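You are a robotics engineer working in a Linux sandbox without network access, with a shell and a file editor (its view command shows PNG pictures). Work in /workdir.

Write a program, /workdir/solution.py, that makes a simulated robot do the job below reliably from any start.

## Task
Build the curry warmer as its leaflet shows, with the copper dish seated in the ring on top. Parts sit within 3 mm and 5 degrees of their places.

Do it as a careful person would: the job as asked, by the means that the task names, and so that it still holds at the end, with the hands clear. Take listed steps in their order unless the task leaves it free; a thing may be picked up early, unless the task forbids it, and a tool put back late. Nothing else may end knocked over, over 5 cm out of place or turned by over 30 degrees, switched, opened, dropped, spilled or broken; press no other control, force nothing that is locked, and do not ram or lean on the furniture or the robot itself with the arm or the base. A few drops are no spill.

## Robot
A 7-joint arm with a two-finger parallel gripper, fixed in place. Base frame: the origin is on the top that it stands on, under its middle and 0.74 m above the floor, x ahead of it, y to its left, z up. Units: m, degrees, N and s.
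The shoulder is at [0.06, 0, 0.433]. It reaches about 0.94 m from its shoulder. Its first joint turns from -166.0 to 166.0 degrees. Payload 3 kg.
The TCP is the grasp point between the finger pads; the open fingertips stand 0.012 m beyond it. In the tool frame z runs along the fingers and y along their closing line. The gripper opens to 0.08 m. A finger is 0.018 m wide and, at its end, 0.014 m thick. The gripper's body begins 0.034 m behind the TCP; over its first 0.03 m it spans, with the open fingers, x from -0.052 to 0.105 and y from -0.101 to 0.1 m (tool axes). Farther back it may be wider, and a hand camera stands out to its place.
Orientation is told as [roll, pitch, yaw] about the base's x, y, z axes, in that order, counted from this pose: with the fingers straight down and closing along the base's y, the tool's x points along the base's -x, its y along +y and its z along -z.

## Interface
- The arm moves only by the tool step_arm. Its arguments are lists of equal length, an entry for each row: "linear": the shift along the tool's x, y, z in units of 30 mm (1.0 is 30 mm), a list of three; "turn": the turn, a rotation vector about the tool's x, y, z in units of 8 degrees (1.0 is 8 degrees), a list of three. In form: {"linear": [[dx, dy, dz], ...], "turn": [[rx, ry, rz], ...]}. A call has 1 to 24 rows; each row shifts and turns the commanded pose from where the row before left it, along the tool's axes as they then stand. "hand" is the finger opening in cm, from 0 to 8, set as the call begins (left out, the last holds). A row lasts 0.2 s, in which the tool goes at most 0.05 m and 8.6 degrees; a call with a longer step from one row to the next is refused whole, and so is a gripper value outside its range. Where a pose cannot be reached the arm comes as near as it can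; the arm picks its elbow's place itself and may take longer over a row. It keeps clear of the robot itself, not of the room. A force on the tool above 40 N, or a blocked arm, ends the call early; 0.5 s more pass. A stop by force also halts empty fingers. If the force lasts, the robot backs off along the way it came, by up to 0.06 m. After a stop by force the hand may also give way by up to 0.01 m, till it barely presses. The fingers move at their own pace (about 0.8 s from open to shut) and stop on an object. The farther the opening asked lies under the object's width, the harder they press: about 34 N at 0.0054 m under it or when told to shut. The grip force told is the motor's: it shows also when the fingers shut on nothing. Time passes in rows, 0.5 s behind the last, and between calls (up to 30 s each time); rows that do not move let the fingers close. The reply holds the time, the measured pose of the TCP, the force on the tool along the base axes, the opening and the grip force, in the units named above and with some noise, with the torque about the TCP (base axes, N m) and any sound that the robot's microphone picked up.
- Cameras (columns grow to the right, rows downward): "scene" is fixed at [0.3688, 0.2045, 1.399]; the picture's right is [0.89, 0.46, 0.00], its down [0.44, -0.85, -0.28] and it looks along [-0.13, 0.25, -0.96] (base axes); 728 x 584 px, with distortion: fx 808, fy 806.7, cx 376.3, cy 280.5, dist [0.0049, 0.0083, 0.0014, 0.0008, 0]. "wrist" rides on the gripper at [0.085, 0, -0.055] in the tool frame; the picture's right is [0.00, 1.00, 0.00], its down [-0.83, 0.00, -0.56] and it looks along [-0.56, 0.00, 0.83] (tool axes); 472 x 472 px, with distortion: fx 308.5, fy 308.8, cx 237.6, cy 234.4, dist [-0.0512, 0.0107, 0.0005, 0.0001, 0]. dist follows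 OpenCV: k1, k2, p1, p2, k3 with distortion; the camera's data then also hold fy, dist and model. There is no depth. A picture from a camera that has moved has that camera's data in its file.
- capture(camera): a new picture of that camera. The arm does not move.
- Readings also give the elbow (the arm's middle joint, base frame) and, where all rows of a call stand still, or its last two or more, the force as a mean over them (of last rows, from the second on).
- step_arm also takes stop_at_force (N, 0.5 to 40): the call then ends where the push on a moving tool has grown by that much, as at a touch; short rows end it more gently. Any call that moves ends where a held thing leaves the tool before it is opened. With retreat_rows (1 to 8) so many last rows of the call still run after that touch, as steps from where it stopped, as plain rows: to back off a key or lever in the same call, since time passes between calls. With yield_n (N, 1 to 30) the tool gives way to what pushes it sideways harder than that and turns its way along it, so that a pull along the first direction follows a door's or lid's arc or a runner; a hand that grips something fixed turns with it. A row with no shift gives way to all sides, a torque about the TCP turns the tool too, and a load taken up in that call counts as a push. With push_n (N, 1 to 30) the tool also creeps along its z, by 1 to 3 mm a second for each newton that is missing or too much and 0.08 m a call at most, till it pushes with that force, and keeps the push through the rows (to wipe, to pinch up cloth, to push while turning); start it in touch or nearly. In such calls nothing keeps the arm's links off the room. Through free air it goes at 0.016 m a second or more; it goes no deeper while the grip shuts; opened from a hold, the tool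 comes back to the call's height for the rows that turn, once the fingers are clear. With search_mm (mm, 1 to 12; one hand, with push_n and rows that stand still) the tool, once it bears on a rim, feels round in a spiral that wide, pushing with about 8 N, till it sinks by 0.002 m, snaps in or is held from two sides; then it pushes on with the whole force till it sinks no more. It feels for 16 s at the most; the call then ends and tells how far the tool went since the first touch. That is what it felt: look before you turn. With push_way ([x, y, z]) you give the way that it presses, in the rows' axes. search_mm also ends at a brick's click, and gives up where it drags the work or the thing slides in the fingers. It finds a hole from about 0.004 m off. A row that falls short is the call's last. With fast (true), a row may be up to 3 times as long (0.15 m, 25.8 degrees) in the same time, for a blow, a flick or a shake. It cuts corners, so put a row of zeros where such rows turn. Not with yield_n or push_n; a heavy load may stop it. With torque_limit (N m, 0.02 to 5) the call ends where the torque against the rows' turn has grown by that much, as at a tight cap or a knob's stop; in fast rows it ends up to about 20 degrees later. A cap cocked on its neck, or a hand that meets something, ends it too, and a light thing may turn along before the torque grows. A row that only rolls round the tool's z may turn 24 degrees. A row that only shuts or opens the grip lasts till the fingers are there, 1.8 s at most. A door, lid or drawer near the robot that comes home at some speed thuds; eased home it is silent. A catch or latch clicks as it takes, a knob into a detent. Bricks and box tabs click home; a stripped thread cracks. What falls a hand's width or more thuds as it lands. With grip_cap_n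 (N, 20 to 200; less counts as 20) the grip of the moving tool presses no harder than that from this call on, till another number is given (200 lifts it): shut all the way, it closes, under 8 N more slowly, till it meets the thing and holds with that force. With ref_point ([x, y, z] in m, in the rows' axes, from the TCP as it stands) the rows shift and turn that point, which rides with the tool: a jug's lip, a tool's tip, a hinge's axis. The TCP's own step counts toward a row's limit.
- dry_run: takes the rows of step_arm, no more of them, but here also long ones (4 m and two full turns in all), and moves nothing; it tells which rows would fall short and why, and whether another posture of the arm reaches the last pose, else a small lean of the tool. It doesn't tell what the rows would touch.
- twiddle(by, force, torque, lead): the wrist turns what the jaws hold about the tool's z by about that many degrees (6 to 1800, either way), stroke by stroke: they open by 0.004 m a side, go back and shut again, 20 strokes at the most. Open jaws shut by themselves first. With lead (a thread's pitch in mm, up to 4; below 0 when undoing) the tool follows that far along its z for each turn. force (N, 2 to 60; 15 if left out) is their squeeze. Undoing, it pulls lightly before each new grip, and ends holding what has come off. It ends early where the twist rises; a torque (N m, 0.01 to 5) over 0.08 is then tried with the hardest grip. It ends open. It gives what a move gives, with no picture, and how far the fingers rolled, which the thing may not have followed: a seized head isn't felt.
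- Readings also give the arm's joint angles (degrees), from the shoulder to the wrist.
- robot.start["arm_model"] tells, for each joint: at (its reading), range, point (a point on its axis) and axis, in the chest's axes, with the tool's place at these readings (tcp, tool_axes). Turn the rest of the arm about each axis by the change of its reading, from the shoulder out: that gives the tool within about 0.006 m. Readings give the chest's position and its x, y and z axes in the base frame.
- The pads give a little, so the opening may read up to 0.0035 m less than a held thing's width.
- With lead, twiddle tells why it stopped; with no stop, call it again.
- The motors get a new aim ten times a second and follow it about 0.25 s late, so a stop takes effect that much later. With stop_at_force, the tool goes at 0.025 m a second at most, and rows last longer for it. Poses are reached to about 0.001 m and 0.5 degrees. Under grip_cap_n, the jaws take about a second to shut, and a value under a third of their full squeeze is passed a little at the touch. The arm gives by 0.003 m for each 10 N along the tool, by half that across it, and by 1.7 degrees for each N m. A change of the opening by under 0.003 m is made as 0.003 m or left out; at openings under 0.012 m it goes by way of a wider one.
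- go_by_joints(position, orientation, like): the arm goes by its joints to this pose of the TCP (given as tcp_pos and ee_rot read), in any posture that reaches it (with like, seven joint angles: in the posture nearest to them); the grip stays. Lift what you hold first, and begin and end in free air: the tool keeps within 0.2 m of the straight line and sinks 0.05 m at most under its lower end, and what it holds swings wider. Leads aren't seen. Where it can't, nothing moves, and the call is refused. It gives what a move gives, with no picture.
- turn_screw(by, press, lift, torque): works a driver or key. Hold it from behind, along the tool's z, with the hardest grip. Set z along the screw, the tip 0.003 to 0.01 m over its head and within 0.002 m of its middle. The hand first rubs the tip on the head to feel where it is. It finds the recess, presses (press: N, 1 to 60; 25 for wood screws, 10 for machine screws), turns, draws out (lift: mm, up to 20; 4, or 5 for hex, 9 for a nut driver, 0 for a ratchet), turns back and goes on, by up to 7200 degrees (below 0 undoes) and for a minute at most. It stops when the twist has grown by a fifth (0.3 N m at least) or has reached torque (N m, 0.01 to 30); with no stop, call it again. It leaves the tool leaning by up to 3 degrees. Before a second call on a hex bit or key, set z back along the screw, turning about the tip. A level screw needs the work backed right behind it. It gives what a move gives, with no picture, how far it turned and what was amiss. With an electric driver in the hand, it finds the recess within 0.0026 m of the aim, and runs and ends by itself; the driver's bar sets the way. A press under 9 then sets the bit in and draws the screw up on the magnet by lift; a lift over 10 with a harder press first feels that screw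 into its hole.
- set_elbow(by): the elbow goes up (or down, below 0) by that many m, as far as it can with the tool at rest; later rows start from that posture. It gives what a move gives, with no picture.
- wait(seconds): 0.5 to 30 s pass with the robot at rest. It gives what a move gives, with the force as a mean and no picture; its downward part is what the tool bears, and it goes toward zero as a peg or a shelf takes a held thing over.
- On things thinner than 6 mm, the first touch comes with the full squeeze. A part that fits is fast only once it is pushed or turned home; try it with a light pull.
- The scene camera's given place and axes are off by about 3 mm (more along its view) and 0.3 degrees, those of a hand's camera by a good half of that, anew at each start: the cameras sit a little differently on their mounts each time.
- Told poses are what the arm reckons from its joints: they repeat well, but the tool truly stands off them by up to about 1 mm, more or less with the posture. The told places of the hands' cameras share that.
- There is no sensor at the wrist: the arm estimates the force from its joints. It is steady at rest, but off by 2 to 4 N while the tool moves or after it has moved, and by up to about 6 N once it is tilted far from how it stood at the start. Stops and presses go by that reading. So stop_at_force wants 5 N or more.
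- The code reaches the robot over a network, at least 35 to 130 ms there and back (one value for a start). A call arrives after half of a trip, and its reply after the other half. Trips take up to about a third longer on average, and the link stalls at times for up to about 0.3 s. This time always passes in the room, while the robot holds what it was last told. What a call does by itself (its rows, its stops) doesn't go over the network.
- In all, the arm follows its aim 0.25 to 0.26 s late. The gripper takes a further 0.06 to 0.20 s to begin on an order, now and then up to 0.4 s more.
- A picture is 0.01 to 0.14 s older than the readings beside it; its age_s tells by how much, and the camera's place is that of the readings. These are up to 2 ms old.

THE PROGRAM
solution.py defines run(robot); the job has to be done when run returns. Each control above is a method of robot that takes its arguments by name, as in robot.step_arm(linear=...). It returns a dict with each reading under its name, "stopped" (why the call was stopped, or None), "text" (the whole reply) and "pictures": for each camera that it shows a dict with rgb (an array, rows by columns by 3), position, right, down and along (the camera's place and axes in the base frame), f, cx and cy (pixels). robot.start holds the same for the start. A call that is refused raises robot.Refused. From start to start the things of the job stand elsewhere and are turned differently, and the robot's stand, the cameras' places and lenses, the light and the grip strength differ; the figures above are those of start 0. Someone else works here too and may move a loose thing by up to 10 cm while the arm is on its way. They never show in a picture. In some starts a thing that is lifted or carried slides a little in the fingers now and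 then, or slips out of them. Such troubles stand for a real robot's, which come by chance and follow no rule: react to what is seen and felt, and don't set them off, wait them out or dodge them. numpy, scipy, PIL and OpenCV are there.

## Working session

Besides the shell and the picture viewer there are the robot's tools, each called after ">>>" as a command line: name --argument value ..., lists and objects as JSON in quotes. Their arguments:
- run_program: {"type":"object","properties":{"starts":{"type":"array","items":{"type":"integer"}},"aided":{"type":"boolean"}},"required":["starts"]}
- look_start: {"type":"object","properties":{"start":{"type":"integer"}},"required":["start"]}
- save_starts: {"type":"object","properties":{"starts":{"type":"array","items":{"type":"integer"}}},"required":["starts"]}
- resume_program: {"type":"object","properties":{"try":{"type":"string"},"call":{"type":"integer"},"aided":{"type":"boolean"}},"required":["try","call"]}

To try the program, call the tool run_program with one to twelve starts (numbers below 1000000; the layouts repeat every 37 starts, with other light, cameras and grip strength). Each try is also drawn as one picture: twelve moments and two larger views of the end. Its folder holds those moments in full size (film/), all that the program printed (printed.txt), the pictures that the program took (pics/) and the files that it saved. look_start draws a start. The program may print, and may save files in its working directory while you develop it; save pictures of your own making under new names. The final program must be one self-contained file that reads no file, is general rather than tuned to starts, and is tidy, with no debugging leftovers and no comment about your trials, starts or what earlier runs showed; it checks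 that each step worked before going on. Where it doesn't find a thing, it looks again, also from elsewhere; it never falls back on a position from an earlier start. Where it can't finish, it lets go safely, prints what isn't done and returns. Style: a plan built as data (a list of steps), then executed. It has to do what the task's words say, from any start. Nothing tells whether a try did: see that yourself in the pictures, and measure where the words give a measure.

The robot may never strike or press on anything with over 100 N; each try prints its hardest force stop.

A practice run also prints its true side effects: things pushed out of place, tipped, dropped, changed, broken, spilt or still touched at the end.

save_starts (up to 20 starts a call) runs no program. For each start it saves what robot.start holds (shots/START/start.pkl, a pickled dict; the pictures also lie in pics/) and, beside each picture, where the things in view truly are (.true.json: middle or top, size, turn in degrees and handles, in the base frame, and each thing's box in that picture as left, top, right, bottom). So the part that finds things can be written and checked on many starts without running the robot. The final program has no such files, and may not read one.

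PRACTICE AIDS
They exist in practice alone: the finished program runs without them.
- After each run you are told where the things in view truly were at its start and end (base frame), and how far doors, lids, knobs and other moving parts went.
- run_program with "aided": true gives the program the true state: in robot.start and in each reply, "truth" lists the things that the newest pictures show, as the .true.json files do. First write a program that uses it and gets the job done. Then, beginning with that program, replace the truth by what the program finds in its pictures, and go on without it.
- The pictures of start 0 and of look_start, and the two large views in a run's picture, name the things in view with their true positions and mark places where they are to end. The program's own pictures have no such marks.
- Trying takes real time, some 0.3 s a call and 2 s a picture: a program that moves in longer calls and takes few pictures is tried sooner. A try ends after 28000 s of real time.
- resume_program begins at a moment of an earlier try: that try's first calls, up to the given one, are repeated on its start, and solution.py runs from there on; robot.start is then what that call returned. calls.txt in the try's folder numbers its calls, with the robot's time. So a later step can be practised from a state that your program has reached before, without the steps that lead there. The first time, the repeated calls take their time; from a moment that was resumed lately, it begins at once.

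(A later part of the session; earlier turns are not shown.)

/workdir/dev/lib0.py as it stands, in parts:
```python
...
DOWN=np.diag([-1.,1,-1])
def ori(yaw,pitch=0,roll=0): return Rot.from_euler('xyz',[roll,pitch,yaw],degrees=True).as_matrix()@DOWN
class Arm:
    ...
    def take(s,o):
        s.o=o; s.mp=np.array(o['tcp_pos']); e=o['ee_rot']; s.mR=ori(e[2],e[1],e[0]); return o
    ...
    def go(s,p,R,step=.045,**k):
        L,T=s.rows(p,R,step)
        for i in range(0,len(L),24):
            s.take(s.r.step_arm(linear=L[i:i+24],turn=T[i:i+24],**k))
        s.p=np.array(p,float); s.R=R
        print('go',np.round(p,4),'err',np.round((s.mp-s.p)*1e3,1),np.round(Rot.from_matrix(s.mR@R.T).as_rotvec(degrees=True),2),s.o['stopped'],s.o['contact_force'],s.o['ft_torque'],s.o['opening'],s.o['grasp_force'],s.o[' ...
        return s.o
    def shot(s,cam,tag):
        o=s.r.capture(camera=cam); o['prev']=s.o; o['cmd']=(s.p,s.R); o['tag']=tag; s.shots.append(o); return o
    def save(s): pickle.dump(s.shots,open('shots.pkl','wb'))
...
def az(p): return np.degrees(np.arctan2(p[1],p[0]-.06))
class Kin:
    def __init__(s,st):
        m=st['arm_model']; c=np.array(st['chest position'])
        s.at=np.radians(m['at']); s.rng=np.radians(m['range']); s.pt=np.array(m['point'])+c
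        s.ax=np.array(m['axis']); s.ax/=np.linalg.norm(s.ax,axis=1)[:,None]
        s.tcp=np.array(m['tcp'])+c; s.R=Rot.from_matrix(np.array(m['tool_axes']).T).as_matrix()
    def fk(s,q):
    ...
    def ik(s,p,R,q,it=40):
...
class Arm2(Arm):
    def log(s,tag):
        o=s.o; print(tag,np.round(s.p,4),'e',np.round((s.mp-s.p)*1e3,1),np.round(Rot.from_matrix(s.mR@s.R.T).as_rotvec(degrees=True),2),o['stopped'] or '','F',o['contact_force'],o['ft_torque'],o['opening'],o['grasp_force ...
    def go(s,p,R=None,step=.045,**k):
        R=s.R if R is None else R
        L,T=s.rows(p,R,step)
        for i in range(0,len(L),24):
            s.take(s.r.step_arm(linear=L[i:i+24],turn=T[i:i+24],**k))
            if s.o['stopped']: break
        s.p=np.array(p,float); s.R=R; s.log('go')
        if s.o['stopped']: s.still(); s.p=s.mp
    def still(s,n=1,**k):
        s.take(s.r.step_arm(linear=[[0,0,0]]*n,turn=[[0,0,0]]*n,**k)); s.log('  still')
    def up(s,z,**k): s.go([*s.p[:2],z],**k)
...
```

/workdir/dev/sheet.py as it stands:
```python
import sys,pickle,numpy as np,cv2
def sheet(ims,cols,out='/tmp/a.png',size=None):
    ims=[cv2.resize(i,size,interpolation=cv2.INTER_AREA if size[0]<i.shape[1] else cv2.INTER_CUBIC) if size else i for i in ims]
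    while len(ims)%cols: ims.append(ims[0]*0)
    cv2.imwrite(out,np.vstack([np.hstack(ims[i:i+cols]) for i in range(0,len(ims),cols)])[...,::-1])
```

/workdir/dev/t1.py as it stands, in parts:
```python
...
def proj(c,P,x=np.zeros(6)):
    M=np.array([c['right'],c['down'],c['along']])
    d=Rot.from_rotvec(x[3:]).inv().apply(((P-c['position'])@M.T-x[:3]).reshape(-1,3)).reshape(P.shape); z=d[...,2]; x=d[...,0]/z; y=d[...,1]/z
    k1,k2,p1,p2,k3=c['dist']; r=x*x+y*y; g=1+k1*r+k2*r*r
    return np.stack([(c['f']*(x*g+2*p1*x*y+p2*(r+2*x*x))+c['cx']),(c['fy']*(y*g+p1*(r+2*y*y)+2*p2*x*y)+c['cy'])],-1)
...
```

```bash
cd /workdir; cat dev/lib0.py - > solution.py <<'E'
import time
def run(robot):
    a=Arm2(robot); K=Kin(robot.start)
    def gj(p,R,sw=0):
        q0=np.radians([[az(p)+sw,20,-sw,130,sw,30,0]])
        q,ok=K.ik(np.array(p),R,q0); print('want',np.degrees(q[0]).round(),ok)
        t=time.time()
        try:
            a.take(robot.go_by_joints(position=list(p),orientation=Rot.from_matrix(R@DOWN).as_euler('xyz',degrees=True).tolist(),like=np.degrees(q[0]).tolist()))
            a.p=np.array(p); a.R=R; a.log('gj %.1f'%(time.time()-t)); a.take(robot.wait(seconds=.5)); a.log('   w'); a.p,a.R=a.mp,a.mR
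        except robot.Refused as e: print('REFUSED',e)
    gj([.42,.40,.17],ori(-11)); a.shot('scene','side')
    gj([.42,.40,.17],ori(79)); a.shot('scene','front')
    a.still(hand=2); a.shot('scene','front')
    gj([.42,.40,.17],ori(79),30)
    gj([.42,.40,.17],ori(79),0)
    gj([.43,.40,.17],ori(79),0)
    gj([.26,0,.18],ori(0,40),0); a.up(.13); a.up(.18); a.go([.5,0,.18],ori(0,40))
    gj([.36,0,.18],ori(0,0),0); a.up(.12); a.up(.18)
    gj([.2,0,.18],ori(0,0),0)
    gj([.4,0.2,.18],ori(90,72),0); a.shot('scene','flat')
    gj([.45,0.2,.18],ori(200,-40),0); a.shot('scene','flat')
    a.save()
E
```

```text
(no output)
```

>>> run_program --starts '[21]' --aided true

```text
start 21: the program ran to its end; ended at 38 s after 30 calls; force stops 0; side effects: none; picture: runs/008_start21/film.png
truly, at the start (base frame, m): warmer base middle [0.377, -0.069, 0.009], turned -134.0 degrees; brass post middle [0.454, 0.249, 0.047], turned -123.0 degrees; brass post middle [0.43, 0.212, 0.047], turned -123.0 degrees; brass post middle [0.406, 0.175, 0.047], turned -123.0 degrees; brass post middle [0.382, 0.138, 0.047], turned -123.0 degrees; red tealight middle [0.484, 0.141, 0.008], turned -62.0 degrees; red tealight middle [0.312, 0.084, 0.008], turned 147.0 degrees; top ring middle [0.587, -0.006, 0.018], turned -140.0 degrees; copper curry dish middle [0.226, -0.248, 0.032], turned 43.0 degrees; post holder middle [0.418, 0.193, 0.009], turned -123.0 degrees; mill drawer middle [0.616, 0.319, 0.018], turned -135.0 degrees; bridge bar middle [0.732, 0.251, 0.018], turned -135.0 degrees; ring rest middle [0.587, -0.006, 0.007], turned -140.0 degrees; red crank middle [0.768, 0.21, 0.025], turned -135.0 degrees; mill parts rest middle [0.771, 0.212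, 0.007], turned -135.0 degrees
truly, at the end (base frame, m): warmer base middle [0.377, -0.069, 0.009], turned -134.0 degrees; brass post middle [0.454, 0.249, 0.047], turned -123.0 degrees; brass post middle [0.43, 0.212, 0.047], turned -123.0 degrees; brass post middle [0.406, 0.175, 0.047], turned -123.0 degrees; brass post middle [0.382, 0.138, 0.047], turned -123.0 degrees; red tealight middle [0.484, 0.141, 0.008], turned -62.0 degrees; red tealight middle [0.312, 0.084, 0.008], turned 147.0 degrees; top ring middle [0.587, -0.006, 0.018], turned -140.0 degrees; copper curry dish middle [0.226, -0.248, 0.032], turned 43.0 degrees; post holder middle [0.418, 0.193, 0.009], turned -123.0 degrees; mill drawer middle [0.616, 0.319, 0.018], turned -135.0 degrees; ring rest middle [0.587, -0.006, 0.007], turned -140.0 degrees; bridge bar middle [0.732, 0.251, 0.018], turned -135.0 degrees
201 0.0 [ 42  26   5 128  -4  27 -29] 15.8 {'mean force': [-0.69, 0.15, 0.12]}
want [ -0.   1.  -0. 164.  -0.  54.  -0.] [ True]
gj 0.8 [0.26 0.   0.18] e [-0.4 -0.7  0.2] [ 0.15 -0.1  -0.13]  F [-0.2, 0.8, -1.2] [-0.23, 0.08, 0.15] 0.0201 0.0 [  2   1  -2 164   0  54   0] 17.9 
   w [0.26 0.   0.18] e [ 0.1 -0.4  0.2] [ 0.08 -0.1   0.14]  F [-0.4, 0.6, -1.1] [-0.21, 0.05, 0.14] 0.0201 0.0 [  2   1  -2 164   0  54   0] 19.0 {'mean force': [-0.18, 0.71, -1.25]}
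go [ 0.2601 -0.0004  0.13  ] e [-0.8  0.5 -0.7] [-0.   0.1 -0. ]  F [-2.1, -0.3, 0.4] [-0.2, -0.26, 0.05] 0.0201 0.1 [  2  14  -2 162   1  44  -1] 20.0 
go [ 0.2601 -0.0004  0.18  ] e [-0.7  0.2 -0.3] [ 0.  -0.1 -0. ]  F [-2.1, -0.1, -1.1] [-0.24, -0.01, 0.0] 0.0201 0.0 [  2   1  -2 164   0  54   0] 21.1 
go [0.5  0.   0.18] e [ 0.2 -0.  -0.4] [0.08 0.   0.14]  F [-1.6, -1.3, -0.3] [-0.18, -0.12, -0.05] 0.0201 0.1 [  0  29   0 118   0  74   0] 22.9 
want [ -0.  -3.  -0. 173.  -0.   9.  -0.] [ True]
gj 1.0 [0.36 0.   0.18] e [-0.5  0.3 -0.2] [-0.2 -0.1 -0.1]  F [0.4, -1.3, 0.4] [0.01, 0.04, 0.16] 0.0201 0.1 [  0  -3   0 173  -1   9   1] 25.3 
   w [0.36 0.   0.18] e [-0.2  0.3 -0.3] [-0.2  0.  -0.1]  F [0.5, -1.2, 0.6] [0.0, 0.05, 0.17] 0.0201 0.1 [  0  -2   0 173  -1   9   1] 26.4 {'mean force': [0.47, -1.16, 0.57]}
go [3.598e-01 3.000e-04 1.200e-01] e [-0.1 -0.3  0.8] [0.  0.1 0. ]  F [1.2, 0.3, 1.0] [-0.1, 0.06, 0.37] 0.0201 0.1 [  1  15  -2 170  -3  -4   2] 27.4 
go [3.598e-01 3.000e-04 1.800e-01] e [-0.4 -0.3  0.6] [ 0.1 -0.  -0. ]  F [0.8, 0.0, 0.4] [-0.05, -0.07, 0.09] 0.0201 0.0 [ -1  -3   1 173   0  10   1] 28.4 
want [ -0. -99.   0. 174.   0.  92.  -0.] [False]
REFUSED it found no way there; nothing moved
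want [ 50.  36.  -0. 119. -38.  91. -16.] [ True]
gj 1.0 [0.4  0.2  0.18] e [ 0.1  0.6 -0.2] [-0.1  -0.06 -0.01]  F [-0.9, -2.8, -1.4] [-0.25, -0.19, -0.12] 0.0201 0.0 [ 49  36   1 119 -38  91 -15] 31.3 
   w [0.4  0.2  0.18] e [-0.1  0.1 -0.1] [-0.1  -0.09 -0.01]  F [-0.9, -2.5, -1.5] [-0.27, -0.19, -0.12] 0.0201 0.1 [ 49  36   1 119 -38  91 -15] 32.4 {'mean force': [-0.9, -2.49, -1.32]}
want [  -7.   34.   34.  118.  -13.   74. -163.] [ True]
gj 1.8 [0.45 0.2  0.18] e [-0.3  0.3 -0.5] [-0.07  0.19 -0.1 ]  F [-1.7, -1.1, -2.1] [-0.29, 0.06, 0.06] 0.0201 0.1 [  -7   34   34  118  -13   75 -163] 36.9 
   w [0.45 0.2  0.18] e [-0.3  0.2 -0.5] [-0.14  0.16 -0.14]  F [-1.8, -0.9, -2.1] [-0.3, 0.04, 0.08] 0.0201 0.0 [  -7   34   34  118  -13   75 -163] 38.0 {'mean force': [-1.71, -0.97, -2.12]}
```

```bash
cd /workdir/dev; head -16 ../runs/008_start21/printed.txt | grep -v "^   w" | sed -E 's/F \[.*\] 0\.0[0-9]* 0\.[0-9]//' ; cat > t3.py <<'E'
from t1 import *
S=pickle.load(open('../runs/008_start21/shots.pkl','rb'))
ims=[]
for s,ax in ((S[0],0),(S[1],1),(S[2],1)):
    c=s['pictures']['scene']; p,R=s['cmd']
    g=np.arange(-300,300)*.0005; A,Z=np.meshgrid(g,np.arange(-340,60)*.0005)
    P=p+A[...,None]*R[:,ax]+Z[...,None]*R[:,2]
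    print(R.T@(c['position']-p))
    uv=proj(c,P).astype('f4'); im=cv2.remap((255*(c['rgb']/255.)**.7).astype('u1'),uv[...,0],uv[...,1],1)
    for k in range(20,600,40): im[::4,k]=(0,255,0)
    for k in range(20,400,40): im[k,::4]=(0,255,0)
    im[340]=im[:,300]=(0,0,255); ims.append(im)
ims+=[s['pictures']['scene']['rgb'][:400,:600] for s in (S[0],S[3],S[4])]
sheet(ims,3)
E
python3 t3.py
```

```text
want [ 59.  25. -10. 129.   9.  26.  53.] [ True]
gj 0.7 [0.42 0.4  0.17] e [-0.3  0.2  0. ] [-0.08  0.12  0.1 ]   [ 58  25  -9 129   8  26  53] 1.5 
want [ 43.  25.   5. 129.  -5.  26. -28.] [ True]
gj 1.2 [0.42 0.4  0.17] e [0.3 0.2 0.2] [-0.08  0.12 -0.  ]   [ 41  25   7 129  -6  26 -27] 5.4 
  still [0.4202 0.4002 0.17  ] e [0. 0. 0.] [0. 0. 0.]   [ 41  25   7 129  -6  26 -27] 8.1 {'mean force': [0.09, -0.95, 0.61]}
want [ 71.  27. -21. 129.  20.  28. -45.] [ True]
gj 0.7 [0.42 0.4  0.17] e [-0.4  0.4  0.1] [ 0.06 -0.22 -0.  ]   [ 70  26 -20 129  19  27 -44] 9.8 
want [ 43.  25.   5. 129.  -5.  26. -28.] [ True]
gj 0.7 [0.42 0.4  0.17] e [ 0.1 -0.4  0. ] [ 0.02  0.1  -0.  ]   [ 43  25   5 129  -4  26 -28] 12.5 
want [ 42.  26.   5. 128.  -5.  27. -28.] [ True]
gj 0.6 [0.43 0.4  0.17] e [-0.1  0.5 -0.1] [ 0.02  0.1  -0.  ]   [ 42  26   5 128  -4  27 -29] 14.7 
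[ 0.00108552  0.42090849 -0.17259837]
[-0.42032294  0.00364518 -0.17362777]
[-0.42032294  0.00364518 -0.17362777]
```

View /tmp/a.png

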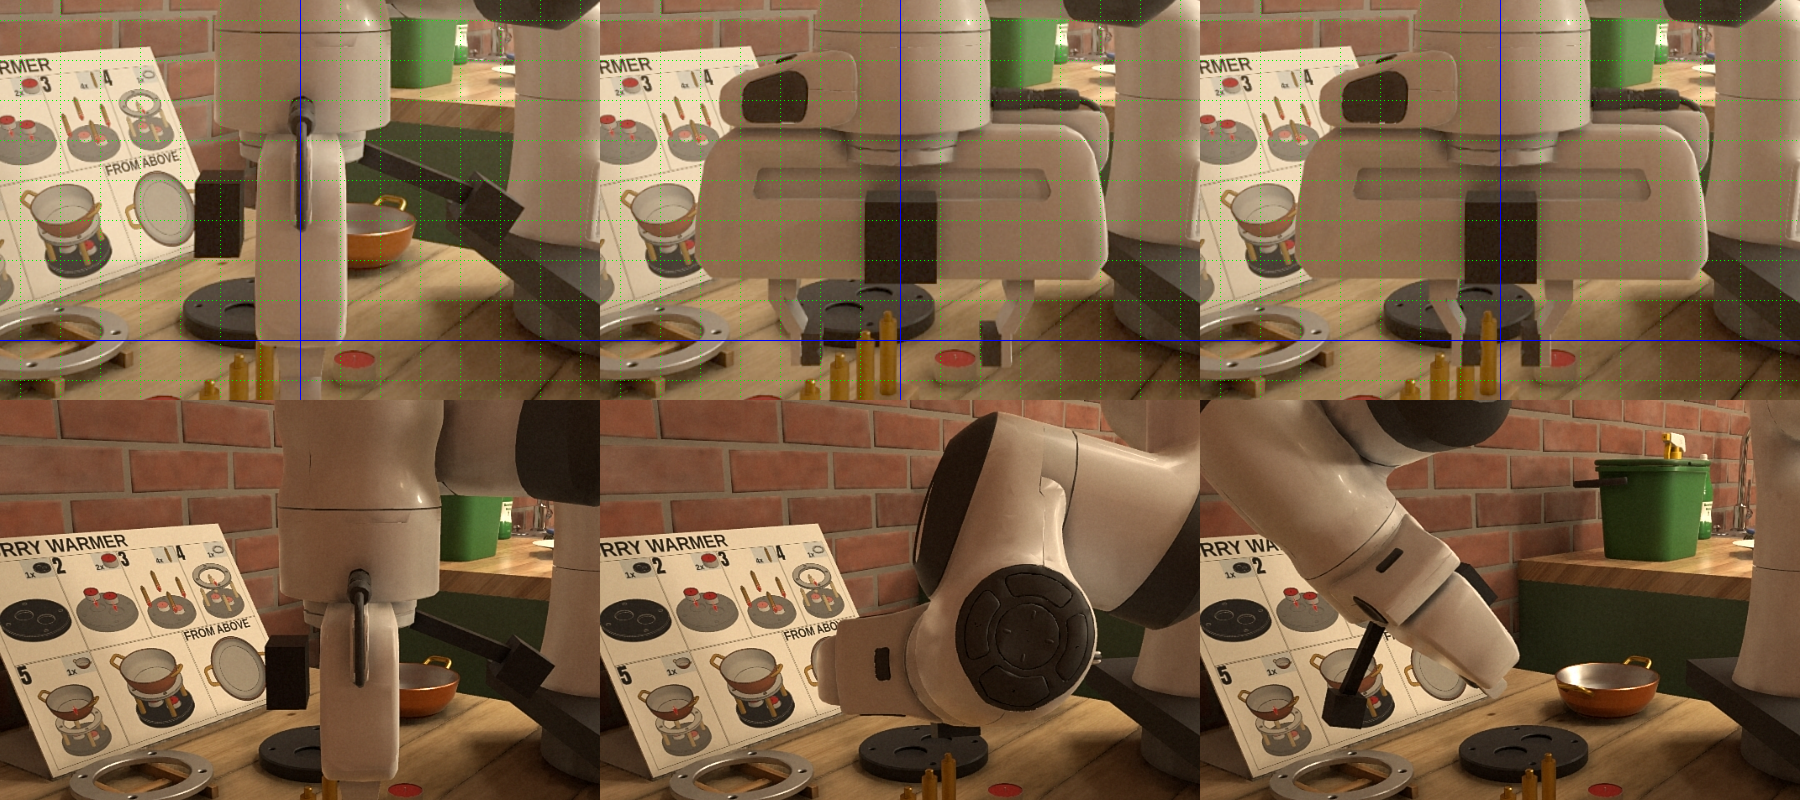

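```bash
cd /workdir/dev; cat > t4.py <<'E'
from t1 import *
ims=[]
def feat(rgb):
    f=np.log(cv2.GaussianBlur(rgb.astype('f4'),(0,0),.7)+4)
    a=f[...,0]-f[...,1]; b=f[...,1]-f[...,2]
    m=(a>.05)&(a<.6)&(b>.3)&(b<.8)&(b>a)&(f[...,1]>np.log(60))
    a0,b0,l0=np.median(a[m]),np.median(b[m]),np.median(f[...,1][m]); print(round(a0,2),round(b0,2),round(np.exp(l0)),end=' | ')
    return a-a0,b-b0
P=[pickle.load(open(f'../shots/{n}/start.pkl','rb'))['pictures'][c]['rgb'] for n,c in [(2,'scene'),(25,'scene'),(6,'wrist')]]
S=pickle.load(open('../runs/007_start3/shots.pkl','rb'))
for tag,i in (('post3',1),('post5',3),('ring4',0),('dish4',0)):
    P.append([s['pictures']['wrist']['rgb'] for s in S if s['tag']==tag and 'wrist' in s['pictures']][i])
F=[feat(p) for p in P]
cm=lambda x:cv2.applyColorMap(np.clip(128+x*128,0,255).astype('u1'),cv2.COLORMAP_JET)[...,::-1]
sheet(P+[cm(f[0]/.6) for f in F]+[cm(f[1]/.8) for f in F],7,size=(285,270))
print()
for n in range(37):
    for c in ('scene','wrist'): feat(pickle.load(open(f'../shots/{n}/start.pkl','rb'))['pictures'][c]['rgb'])
print()
for s in S[::3]:
    if 'wrist' in s['pictures']: feat(s['pictures']['wrist']['rgb'])
E
python3 t4.py
```

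```text
0.25 0.45 150 | 0.25 0.45 100 | 0.3 0.45 116 | 0.26 0.41 87 | 0.25 0.41 100 | 0.24 0.4 104 | 0.25 0.42 92 | 
0.25 0.46 111 | 0.24 0.45 144 | 0.29 0.44 116 | 0.18 0.37 115 | 0.25 0.45 150 | 0.26 0.45 113 | 0.27 0.4 112 | 0.24 0.4 108 | 0.27 0.43 126 | 0.26 0.39 107 | 0.25 0.46 122 | 0.27 0.45 126 | 0.27 0.45 119 | 0.3 0.45 116 | 0.23 0.43 141 | 0.23 0.42 140 | 0.26 0.44 131 | 0.25 0.43 125 | 0.27 0.46 117 | 0.27 0.45 121 | 0.26 0.45 137 | 0.25 0.43 155 | 0.26 0.43 124 | 0.22 0.4 125 | 0.22 0.4 108 | 0.32 0.44 125 | 0.25 0.47 168 | 0.23 0.45 127 | 0.29 0.45 115 | 0.34 0.47 102 | 0.31 0.46 124 | 0.25 0.41 93 | 0.29 0.44 118 | 0.26 0.44 139 | 0.29 0.46 113 | 0.29 0.45 127 | 0.29 0.46 114 | 0.24 0.42 111 | 0.22 0.42 107 | 0.22 0.38 121 | 0.28 0.46 139 | 0.23 0.48 148 | 0.32 0.49 96 | 0.31 0.48 88 | 0.23 0.45 120 | 0.25 0.44 90 | 0.27 0.48 95 | 0.24 0.46 134 | 0.27 0.43 101 | 0.28 0.44 130 | 0.25 0.45 100 | 0.27 0.46 119 | 0.29 0.45 113 | 0.27 0.44 128 | 0.25 0.46 104 | 0.27 0.46 132 | 0.31 0.5 118 | 0.27 0.48 127 | 0.27 0.45 109 | 0.27 0.46 123 | 0.32 0.48 95 | 0.31 0.46 85 | 0.28 0.44 123 | 0.24 0.42 156 | 0.2 0.4 157 | 0.24 0.41 144 | 0.33 0.5 108 | 0.27 0.45 118 | 0.26 0.49 129 | 0.24 0.47 116 | 0.29 0.47 124 | 0.27 0.41 121 | 0.32 0.46 111 | 0.31 0.47 100 | 
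0.26 0.42 91 | 0.25 0.41 97 | 0.25 0.41 92 | 0.25 0.4 105 | 0.25 0.41 104 | 0.26 0.41 85 | 0.25 0.41 100 | 0.25 0.41 84 | 0.25 0.41 98 | 0.26 0.42 96 | 0.26 0.41 73 | 0.24 0.39 105 | 0.24 0.41 107 | 0.24 0.41 108 | 0.26 0.42 90 | 
```

View /tmp/a.png

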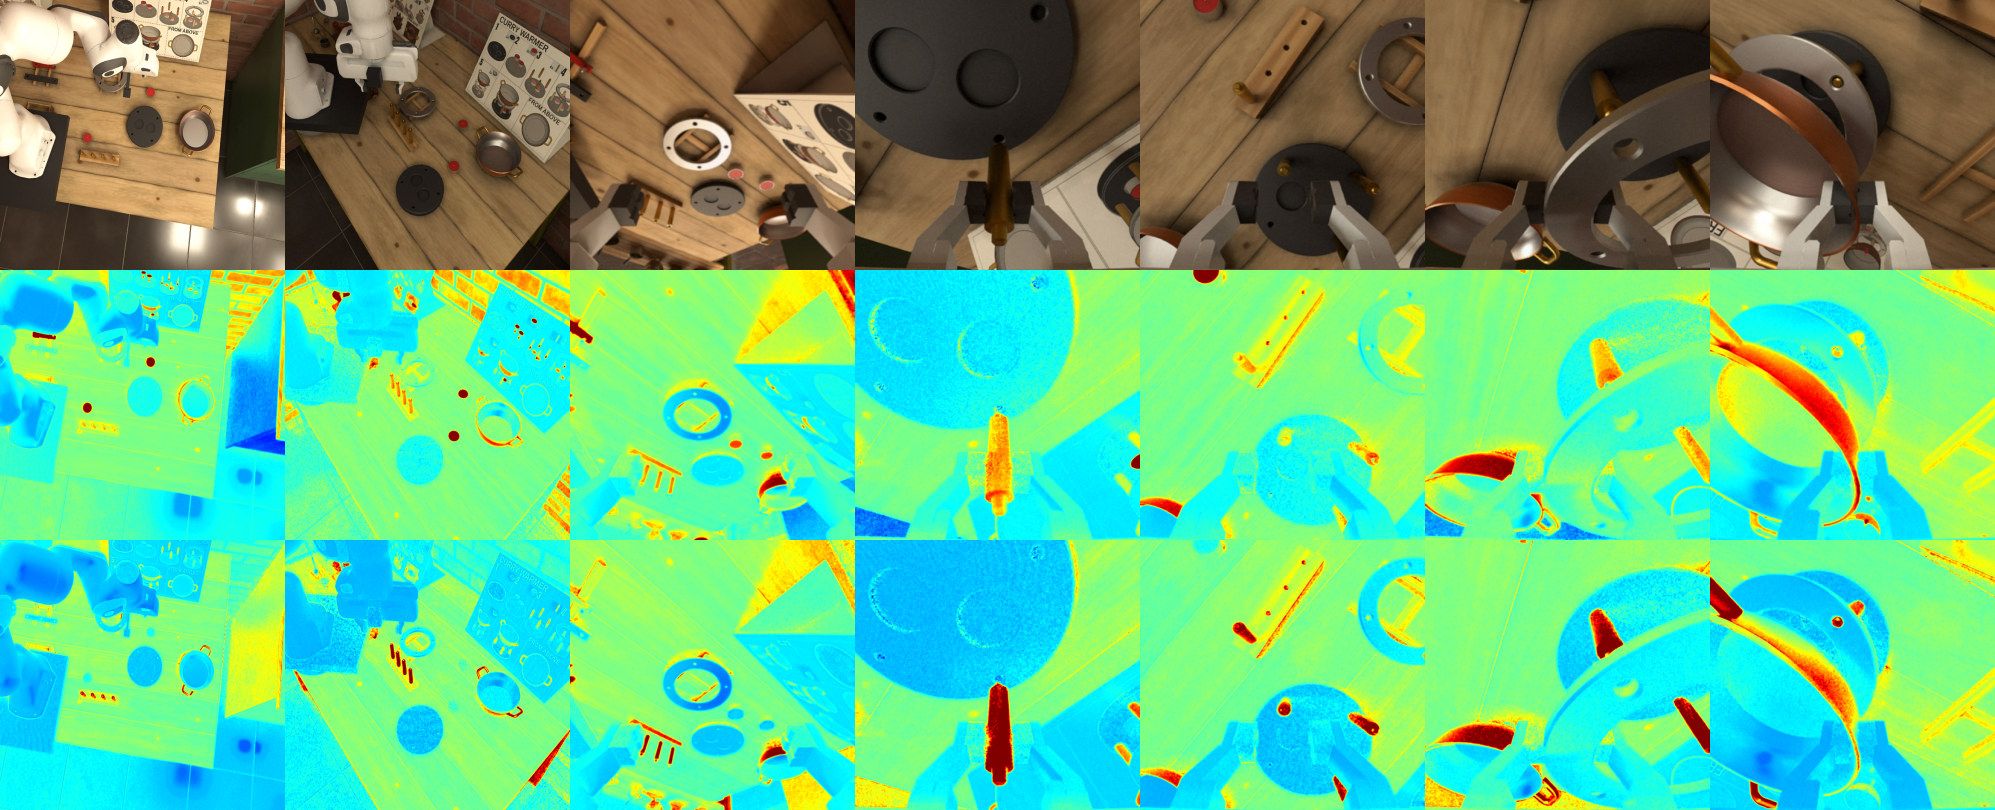

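```bash
mkdir -p /workdir/src; cd /workdir/src; cat > 10_geom.py <<'E'
"""Builds the curry warmer: tealights, posts, top ring and copper dish, in the leaflet's order.

Poses are 4 x 4 matrices in the robot's base frame; lengths are in m and angles in degrees.
"""
from dataclasses import dataclass
from itertools import product

import cv2
import numpy as np
from numpy.linalg import inv, norm
from scipy import ndimage
from scipy.spatial.transform import Rotation


# ---------------------------------------------------------------- poses

def pose(at=(0, 0, 0), yaw=0, pitch=0, roll=0):
    matrix = np.eye(4)
    matrix[:3, :3] = Rotation.from_euler("xyz", [roll, pitch, yaw], degrees=True).as_matrix()
    matrix[:3, 3] = at
    return matrix


FINGERS_DOWN = np.diag([-1.0, 1.0, -1.0, 1.0])
UP = np.array([0.0, 0.0, 1.0])


def tool_pose(at, yaw, pitch=0, roll=0):
    return pose(at, yaw, pitch, roll) @ FINGERS_DOWN


def placed(frame, points):
    """Points given in a frame (or in each of several frames), in the base frame."""
    return np.asarray(points) @ np.swapaxes(frame[..., :3, :3], -1, -2) + frame[..., None, :3, 3]


def shifted(frame, by):
    frame = np.array(frame)
    frame[..., :3, 3] += by
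    return frame


def raised(frame, by):
    return shifted(frame, np.multiply.outer(by, UP))


def wrapped(angle, period=360):
    return (angle + period / 2) % period - period / 2


def yaw_of(frame):
    return np.degrees(np.arctan2(-frame[..., 0, 1], frame[..., 1, 1]))


def tilt_of(frame):
    return np.degrees(np.arccos(np.clip(frame[2, 2], -1, 1)))


def turn_between(a, b):
    """Rotation vector, in a's axes, that turns frame a into frame b."""
    return Rotation.from_matrix(a[:3, :3].T @ b[:3, :3]).as_rotvec(degrees=True)


def apart(a, b):
    return norm(a[:3, 3] - b[:3, 3])


def aside(a, b):
    return norm(a[:2, 3] - b[:2, 3])


def blend(a, b, share):
    frame = shifted(a, share * (b[:3, 3] - a[:3, 3]))
    frame[:3, :3] = a[:3, :3] @ Rotation.from_rotvec(share * turn_between(a, b), degrees=True).as_matrix()
    return frame


def circle(radius, z, count=48, first=0):
    angle = np.radians(first + np.arange(count) * 360 / count)
    return np.column_stack([radius * np.cos(angle), radius * np.sin(angle), np.full(count, z)])


# ---------------------------------------------------------------- the parts and the plan

BASE_R, BASE_H = 0.080, 0.018
HOLE_CIRCLE, HOLE_R = 0.064, 0.0042
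RECESS_X, RECESS_R, RECESS_FLOOR = 0.027, 0.0205, 0.014
TEALIGHT_R, TEALIGHT_H = 0.019, 0.015
POST_R, POST_HALF, PEG_R, PEG_END = 0.007, 0.0295, 0.0035, 0.0365
RING_R, RING_BORE, RING_H, REST_H = 0.076, 0.052, 0.008, 0.014
DISH_R, DISH_H, DISH_FOOT = 0.076, 0.052, 0.005
HOLDER_H, HOLDER_PITCH = 0.018, 0.044
LEAFLET_W, LEAFLET_L, LEAFLET_SLOPE = 0.42, 0.297, 62
RING_SEAT = BASE_H + 2 * POST_HALF
HOLES = circle(HOLE_CIRCLE, 0, 4, 45)


@dataclass(frozen=True)
class Kind:
    """How one sort of part is handled."""
    width: float      # between the fingers when it is held
    opening: float    # of the fingers on the way to it and from it
    squeeze: float    # N
    symmetry: float   # turn about its axis after which it fits its seat again
    entry: float      # how deep it goes into its seat


KINDS = {
    "tealight": Kind(width=0.0375, opening=0.052, squeeze=20, symmetry=15, entry=0.004),
    "post": Kind(width=0.0138, opening=0.028, squeeze=200, symmetry=15, entry=0.007),
    "ring": Kind(width=0.0245, opening=0.040, squeeze=200, symmetry=90, entry=0.007),
    "dish": Kind(width=0.0040, opening=0.026, squeeze=200, symmetry=180, entry=0.005),
}


@dataclass(frozen=True)
class Step:
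    """One part to be set into its seat, which is given in the frame of the warmer's base."""
    name: str
    kind: str
    seat: tuple


def make_plan():
    plan = [Step(f"tealight {i + 1}", "tealight", (x, 0, RECESS_FLOOR)) for i, x in enumerate((RECESS_X, -RECESS_X))]
    plan += [Step(f"post {i + 1}", "post", (x, y, BASE_H + POST_HALF)) for i, (x, y, _) in enumerate(HOLES)]
    plan.append(Step("top ring", "ring", (0, 0, RING_SEAT)))
    plan.append(Step("copper dish", "dish", (0, 0, RING_SEAT + RING_H - DISH_FOOT)))
    return plan


@dataclass(eq=False)
class Thing:
    """A post's frame lies in its middle, a leaflet's on its front edge, all others under the middle."""
    kind: str
    pose: np.ndarray


class Trouble(Exception):
    """Something did not go as planned; the step is to be begun anew."""


E
cat > 20_space.py <<'E'
# ---------------------------------------------------------------- room for the hand

def box(low, high, frame=None):
    """Signed distance to a box, as a function of points."""
    middle, half = np.add(high, low) / 2, np.subtract(high, low) / 2

    def distance(points):
        if frame is not None:
            points = (points - frame[:3, 3]) @ frame[:3, :3]
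        beyond = np.abs(points - middle) - half
        return norm(np.maximum(beyond, 0), axis=-1) + np.minimum(beyond.max(axis=-1), 0)
    return distance


def tube(outer, bottom, top, inner=-1.0, at=(0, 0)):
    """Signed distance to an upright cylinder or tube, as a function of points."""
    def distance(points):
        radius = np.hypot(points[..., 0] - at[0], points[..., 1] - at[1])
        side = np.maximum(radius - outer, inner - radius)
        ends = np.maximum(points[..., 2] - top, bottom - points[..., 2])
        return np.hypot(np.maximum(side, 0), np.maximum(ends, 0)) + np.minimum(np.maximum(side, ends), 0)
    return distance


SHOULDER = np.array([0.06, 0.0])
SOLIDS = {
    "base": [tube(BASE_R, 0, BASE_H)],
    "tealight": [tube(TEALIGHT_R, 0, TEALIGHT_H)],
    "post": [tube(POST_R, -PEG_END, PEG_END)],
    "ring": [tube(RING_R, 0, RING_H, RING_BORE)],
    "dish": [tube(DISH_R, 0, DISH_H, 0.058), box((0.07, -0.026, 0.04), (0.106, 0.026, 0.065)),
             box((-0.106, -0.026, 0.04), (-0.07, 0.026, 0.065))],
    "holder": [box((-0.085, -0.02, 0), (0.085, 0.02, HOLDER_H))],
    "rest": [box((0.034, -0.075, 0), (0.043, 0.075, REST_H)), box((-0.043, -0.075, 0), (-0.034, 0.075, REST_H)),
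             box((-0.04, -0.006, 0), (0.04, 0.006, REST_H))],
    "leaflet": [box((-0.215, 0, -0.12), (0.215, LEAFLET_L, 0.005), pose(roll=LEAFLET_SLOPE)),
                box((-2, 0.19, 0), (2, 1, 2))],
    "robot": [box((-0.2, -0.14, 0.06), (0.16, 0.22, 0.105)), tube(0.1, 0, 0.5, at=SHOULDER),
              tube(0.05, 0.1, 2, at=(-0.155, 0.175))],
}
HELD_POINTS = {
    "tealight": np.vstack([circle(TEALIGHT_R, 0, 10), circle(TEALIGHT_R, TEALIGHT_H, 10)]),
    "post": np.vstack([circle(POST_R, z, 4) for z in np.linspace(-PEG_END, PEG_END, 5)]),
    "ring": np.vstack([circle(RING_R, 0, 32), circle(RING_BORE, 0, 24), circle(0.025, 0, 8)]),
    "dish": np.vstack([circle(0.025, 0, 8), circle(0.055, 0, 24), circle(DISH_R, 0.03, 32), circle(0.106, 0.055, 2)]),
}


def lattice(low, high, pitch):
    axes = [np.linspace(a, b, int(np.ceil(abs(b - a) / pitch)) + 1) for a, b in zip(low, high)]
    return np.array(list(product(*axes)))


HAND_BODY = np.vstack([
    lattice((-0.016, -0.102, -0.036), (0.016, 0.102, -0.036), 0.016),
    lattice((-0.024, -0.104, -0.105), (0.024, 0.104, -0.06), 0.048),
    lattice((-0.052, -0.016, -0.085), (-0.03, 0.016, -0.046), 0.022),
    lattice((0.076, -0.017, -0.07), (0.11, 0.017, -0.047), 0.024),
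    lattice((0.045, 0, -0.082), (0.06, 0, -0.075), 0.02),
    circle(0.085, -0.125, 12),
])


def finger_points(opening):
    one = np.vstack([lattice((-0.009, 0, -0.009), (0.009, 0.014, 0.012), 0.011),
                     lattice((-0.01, 0.01, -0.024), (0.01, 0.026, -0.024), 0.02)]) + (0, opening / 2, 0)
    return np.vstack([one, one * (1, -1, 1)])


def distance_to(things, points):
    """For each point, the distance to the nearest of the things."""
    nearest = np.ones(points.shape[:-1])
    for thing in things:
        local = (points - thing.pose[:3, 3]) @ thing.pose[:3, :3]
        for solid in SOLIDS[thing.kind]:
            nearest = np.minimum(nearest, solid(local))
    return nearest


def hand_room(things, tools, opening, support=None):
    """Room round the hand at each tool pose. The fingers need less of it, and may come close to `support`."""
    body, fingers = placed(tools, HAND_BODY), placed(tools, finger_points(opening))
    body_room = np.minimum(distance_to(things, body), body[..., 2]).min(axis=-1) - 0.003
    finger_room = distance_to([thing for thing in things if thing is not support], fingers).min(axis=-1)
    return np.where(fingers[..., 2].min(axis=-1) > 0, np.minimum(body_room, 2.5 * finger_room), -0.01)


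def bearing(frame):
    return np.degrees(np.arctan2(frame[..., 1, 3] - SHOULDER[1], frame[..., 0, 3] - SHOULDER[0]))


class Kinematics:
    """The arm's chain, for many postures at once."""

    def __init__(self, start):
        model, chest = start["arm_model"], np.array(start["chest position"])
        self.zero = np.array(model["at"])
        self.low, self.high = np.array(model["range"]).T + [[3], [-3]]
        self.points = np.array(model["point"]) + chest
        self.axes = np.array(model["axis"]) / norm(model["axis"], axis=1, keepdims=True)
        self.tool = pose(np.array(model["tcp"]) + chest)
        self.tool[:3, :3] = Rotation.from_matrix(np.array(model["tool_axes"]).T).as_matrix()

    def forward(self, joints):
        """Tool poses, and a point on each joint's axis with that axis."""
        frame = np.tile(np.eye(4), (len(joints), 1, 1))
        points, axes = [], []
        for point, axis, angle in zip(self.points, self.axes, (joints - self.zero).T):
            points.append(frame[:, :3, :3] @ point + frame[:, :3, 3])
            axes.append(frame[:, :3, :3] @ axis)
            frame[:, :3, :3] = frame[:, :3, :3] @ Rotation.from_rotvec(np.outer(angle, axis), degrees=True).as_matrix()
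            frame[:, :3, 3] = points[-1] - frame[:, :3, :3] @ point
        return frame @ self.tool, np.stack(points, 1), np.stack(axes, 1)

    def solve(self, tools, joints):
        """Postures near the given ones that reach the tool poses, and whether they do."""
        free = np.ones(joints.shape)
        for _ in range(30):
            now, points, axes = self.forward(joints)
            turn = Rotation.from_matrix(tools[:, :3, :3] @ np.swapaxes(now[:, :3, :3], 1, 2)).as_rotvec()
            error = np.hstack([tools[:, :3, 3] - now[:, :3, 3], 0.3 * turn])
            if np.abs(error).max() < 1e-5:
                break
            slopes = np.concatenate([np.cross(axes, now[:, None, :3, 3] - points), 0.3 * axes], axis=2)
            eased = slopes * free[..., None]
            normal = np.swapaxes(slopes, 1, 2) @ eased + 1e-4 * np.eye(6)
            change = np.degrees(eased @ np.linalg.solve(normal, error[..., None]))[..., 0]
            change /= np.maximum(1, np.abs(change).max(axis=1, keepdims=True) / 20)
            joints = np.clip(joints + change, self.low, self.high)
            free = np.where((joints <= self.low) | (joints >= self.high), 0.02, 1.0)
        return joints, norm(error, axis=1) < 3e-4

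    def strain(self, joints):
        """How awkward postures are: joints near their ends, the elbow or the wrist turned far out."""
        slack = np.minimum(joints - self.low, self.high - joints) / (20, 15, 20, 10, 20, 15, 25)
        stretched = np.clip((65 - joints[:, 3]) / 30, 0, None)
        return (np.sum(np.clip(1 - slack, 0, 1) ** 2, axis=1) + stretched ** 2
                + (joints[:, 2] / 90) ** 2 + (joints[:, 4] / 110) ** 2)

    def postures(self, tools):
        """The easiest posture for each tool pose, with its strain (infinite where there is none)."""
        toward = bearing(tools)
        roll = wrapped(toward - yaw_of(tools) + 45) - 45
        seeds = np.concatenate([np.column_stack(np.broadcast_arrays(toward + swing, 25, -swing, 125, swing, 35, roll))
                                for swing in (0, 35, -35)])
        joints, reached = self.solve(np.tile(tools, (3, 1, 1)), seeds)
        strain = np.where(reached, self.strain(joints), np.inf).reshape(3, -1)
        best = strain.argmin(axis=0), np.arange(len(tools))
        return joints.reshape(3, -1, 7)[best], strain[best]

    def link_room(self, things, joints):
        """Room round the forearm and the wrist in each posture."""
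        tools, points, axes = self.forward(joints)
        wrist, elbow = points[:, 5], points[:, 3]
        arm = np.stack([wrist, wrist + 0.06 * axes[:, 5], wrist - 0.06 * axes[:, 5], (2 * wrist + elbow) / 3, elbow], 1)
        middles = np.concatenate([arm, placed(tools, [(0, 0, -0.16), (0, 0, -0.25)])], axis=1)
        return np.minimum(distance_to(things, middles), middles[..., 2]).min(axis=1) - 0.062


E
cat > 30_arm.py <<'E'
# ---------------------------------------------------------------- the arm

MAX_ROWS = 24


class Arm:
    """Moves to poses in the base frame, each time from the pose that was last measured."""

    def __init__(self, robot):
        self.robot = robot
        self.held_width = None
        self.read(robot.start)

    def read(self, reply):
        roll, pitch, yaw = reply["ee_rot"]
        self.pose = tool_pose(reply["tcp_pos"], yaw, pitch, roll)
        self.joints = np.array(reply["joint angles"], float)
        self.opening = reply["opening"]
        self.force = np.array(reply.get("mean force", reply["contact_force"]), float)
        self.at_rest = False
        return reply

    def call(self, control, **arguments):
        try:
            reply = self.read(getattr(self.robot, control)(**arguments))
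        except self.robot.Refused as refusal:
            raise Trouble(f"the arm refused a move ({refusal})") from None
        if self.held_width is not None and self.opening < 0.4 * self.held_width:
            self.held_width = None
            raise Trouble("the part has left the fingers")
        return reply

    def settle(self):
        if not self.at_rest:
            self.call("wait", seconds=0.5)
            self.at_rest = True

    def rows(self, waypoints, pace, turn_pace=8.0):
        """Rows of step_arm through the waypoints, at `pace` m a row."""
        linear, turn, here = [], [], self.pose
        for goal in waypoints:
            count = max(1, int(np.ceil(max(apart(here, goal) / pace, norm(turn_between(here, goal)) / turn_pace))))
            for i in range(count):
                axes = blend(here, goal, i / count)[:3, :3]
                linear.append(((goal[:3, 3] - here[:3, 3]) @ axes / count / 0.03).tolist())
                turn.append((turn_between(here, goal) / count / 8).tolist())
            here = goal
        return linear, turn

    def reaches(self, waypoints):
        for coarse in (1, 1.5, 2, 3, 10):
            linear, turn = self.rows(waypoints, 0.04 * coarse, 8 * coarse)
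            if len(linear) <= MAX_ROWS:
                return "fall short" not in self.robot.dry_run(linear=linear, turn=turn)["text"]
        return False

    def follow(self, waypoints, pace=0.035, **options):
        """Goes through the waypoints. Returns whether a touch that was asked for ended the move."""
        self.settle()
        linear, turn = self.rows(waypoints, pace)
        for i in range(0, len(linear), MAX_ROWS):
            reply = self.call("step_arm", linear=linear[i:i + MAX_ROWS], turn=turn[i:i + MAX_ROWS], **options)
            if "as much as was asked" in (reply["stopped"] or ""):
                return True
            if reply["stopped"]:
                self.settle()
                raise Trouble(reply["stopped"])
            if "out of reach" in reply["text"]:
                raise Trouble("a pose was out of reach")
        return False

    def move(self, goal, pace=0.035):
        self.follow([goal], pace)

    def feel(self, goal, force=7, pace=0.004):
        """Creeps toward the goal. Returns whether it met something."""
        touched = self.follow([goal], pace, stop_at_force=force)
        self.settle()
        return touched

    def swing(self, goal, joints):
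        """Goes to the goal by the joints, ending in the given posture."""
        angles = Rotation.from_matrix((goal @ FINGERS_DOWN)[:3, :3]).as_euler("xyz", degrees=True)
        self.call("go_by_joints", position=goal[:3, 3].tolist(), orientation=angles.tolist(), like=joints.tolist())
        self.settle()
        if apart(self.pose, goal) > 0.01:
            raise Trouble("the arm was stopped on its way")

    def fingers(self, opening, **options):
        self.held_width = None
        self.call("step_arm", linear=[[0, 0, 0]], turn=[[0, 0, 0]], hand=100 * opening, **options)
        self.settle()

    def grip(self, kind):
        self.fingers(0, grip_cap_n=kind.squeeze)
        if not 0.5 * kind.width < self.opening or abs(self.opening - kind.width) > 0.004:
            raise Trouble(f"the fingers shut to {1000 * self.opening:.0f} mm, which is not the part's width")
        self.held_width = self.opening


E
```

```text
(no output)
```

```bash
cd /workdir; wc -l src/* dev/*; tail -5 src/30_arm.py; cat src/10_geom.py src/20_space.py src/30_arm.py > /tmp/x.py && python3 /tmp/x.py && echo ok
```

```text
  142 src/10_geom.py
  159 src/20_space.py
  100 src/30_arm.py
   71 dev/lib0.py
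    5 dev/sheet.py
   33 dev/t1.py
   19 dev/t2.py
   14 dev/t3.py
   21 dev/t4.py
  564 total
        if not 0.5 * kind.width < self.opening or abs(self.opening - kind.width) > 0.004:
            raise Trouble(f"the fingers shut to {1000 * self.opening:.0f} mm, which is not the part's width")
        self.held_width = self.opening


ok
```

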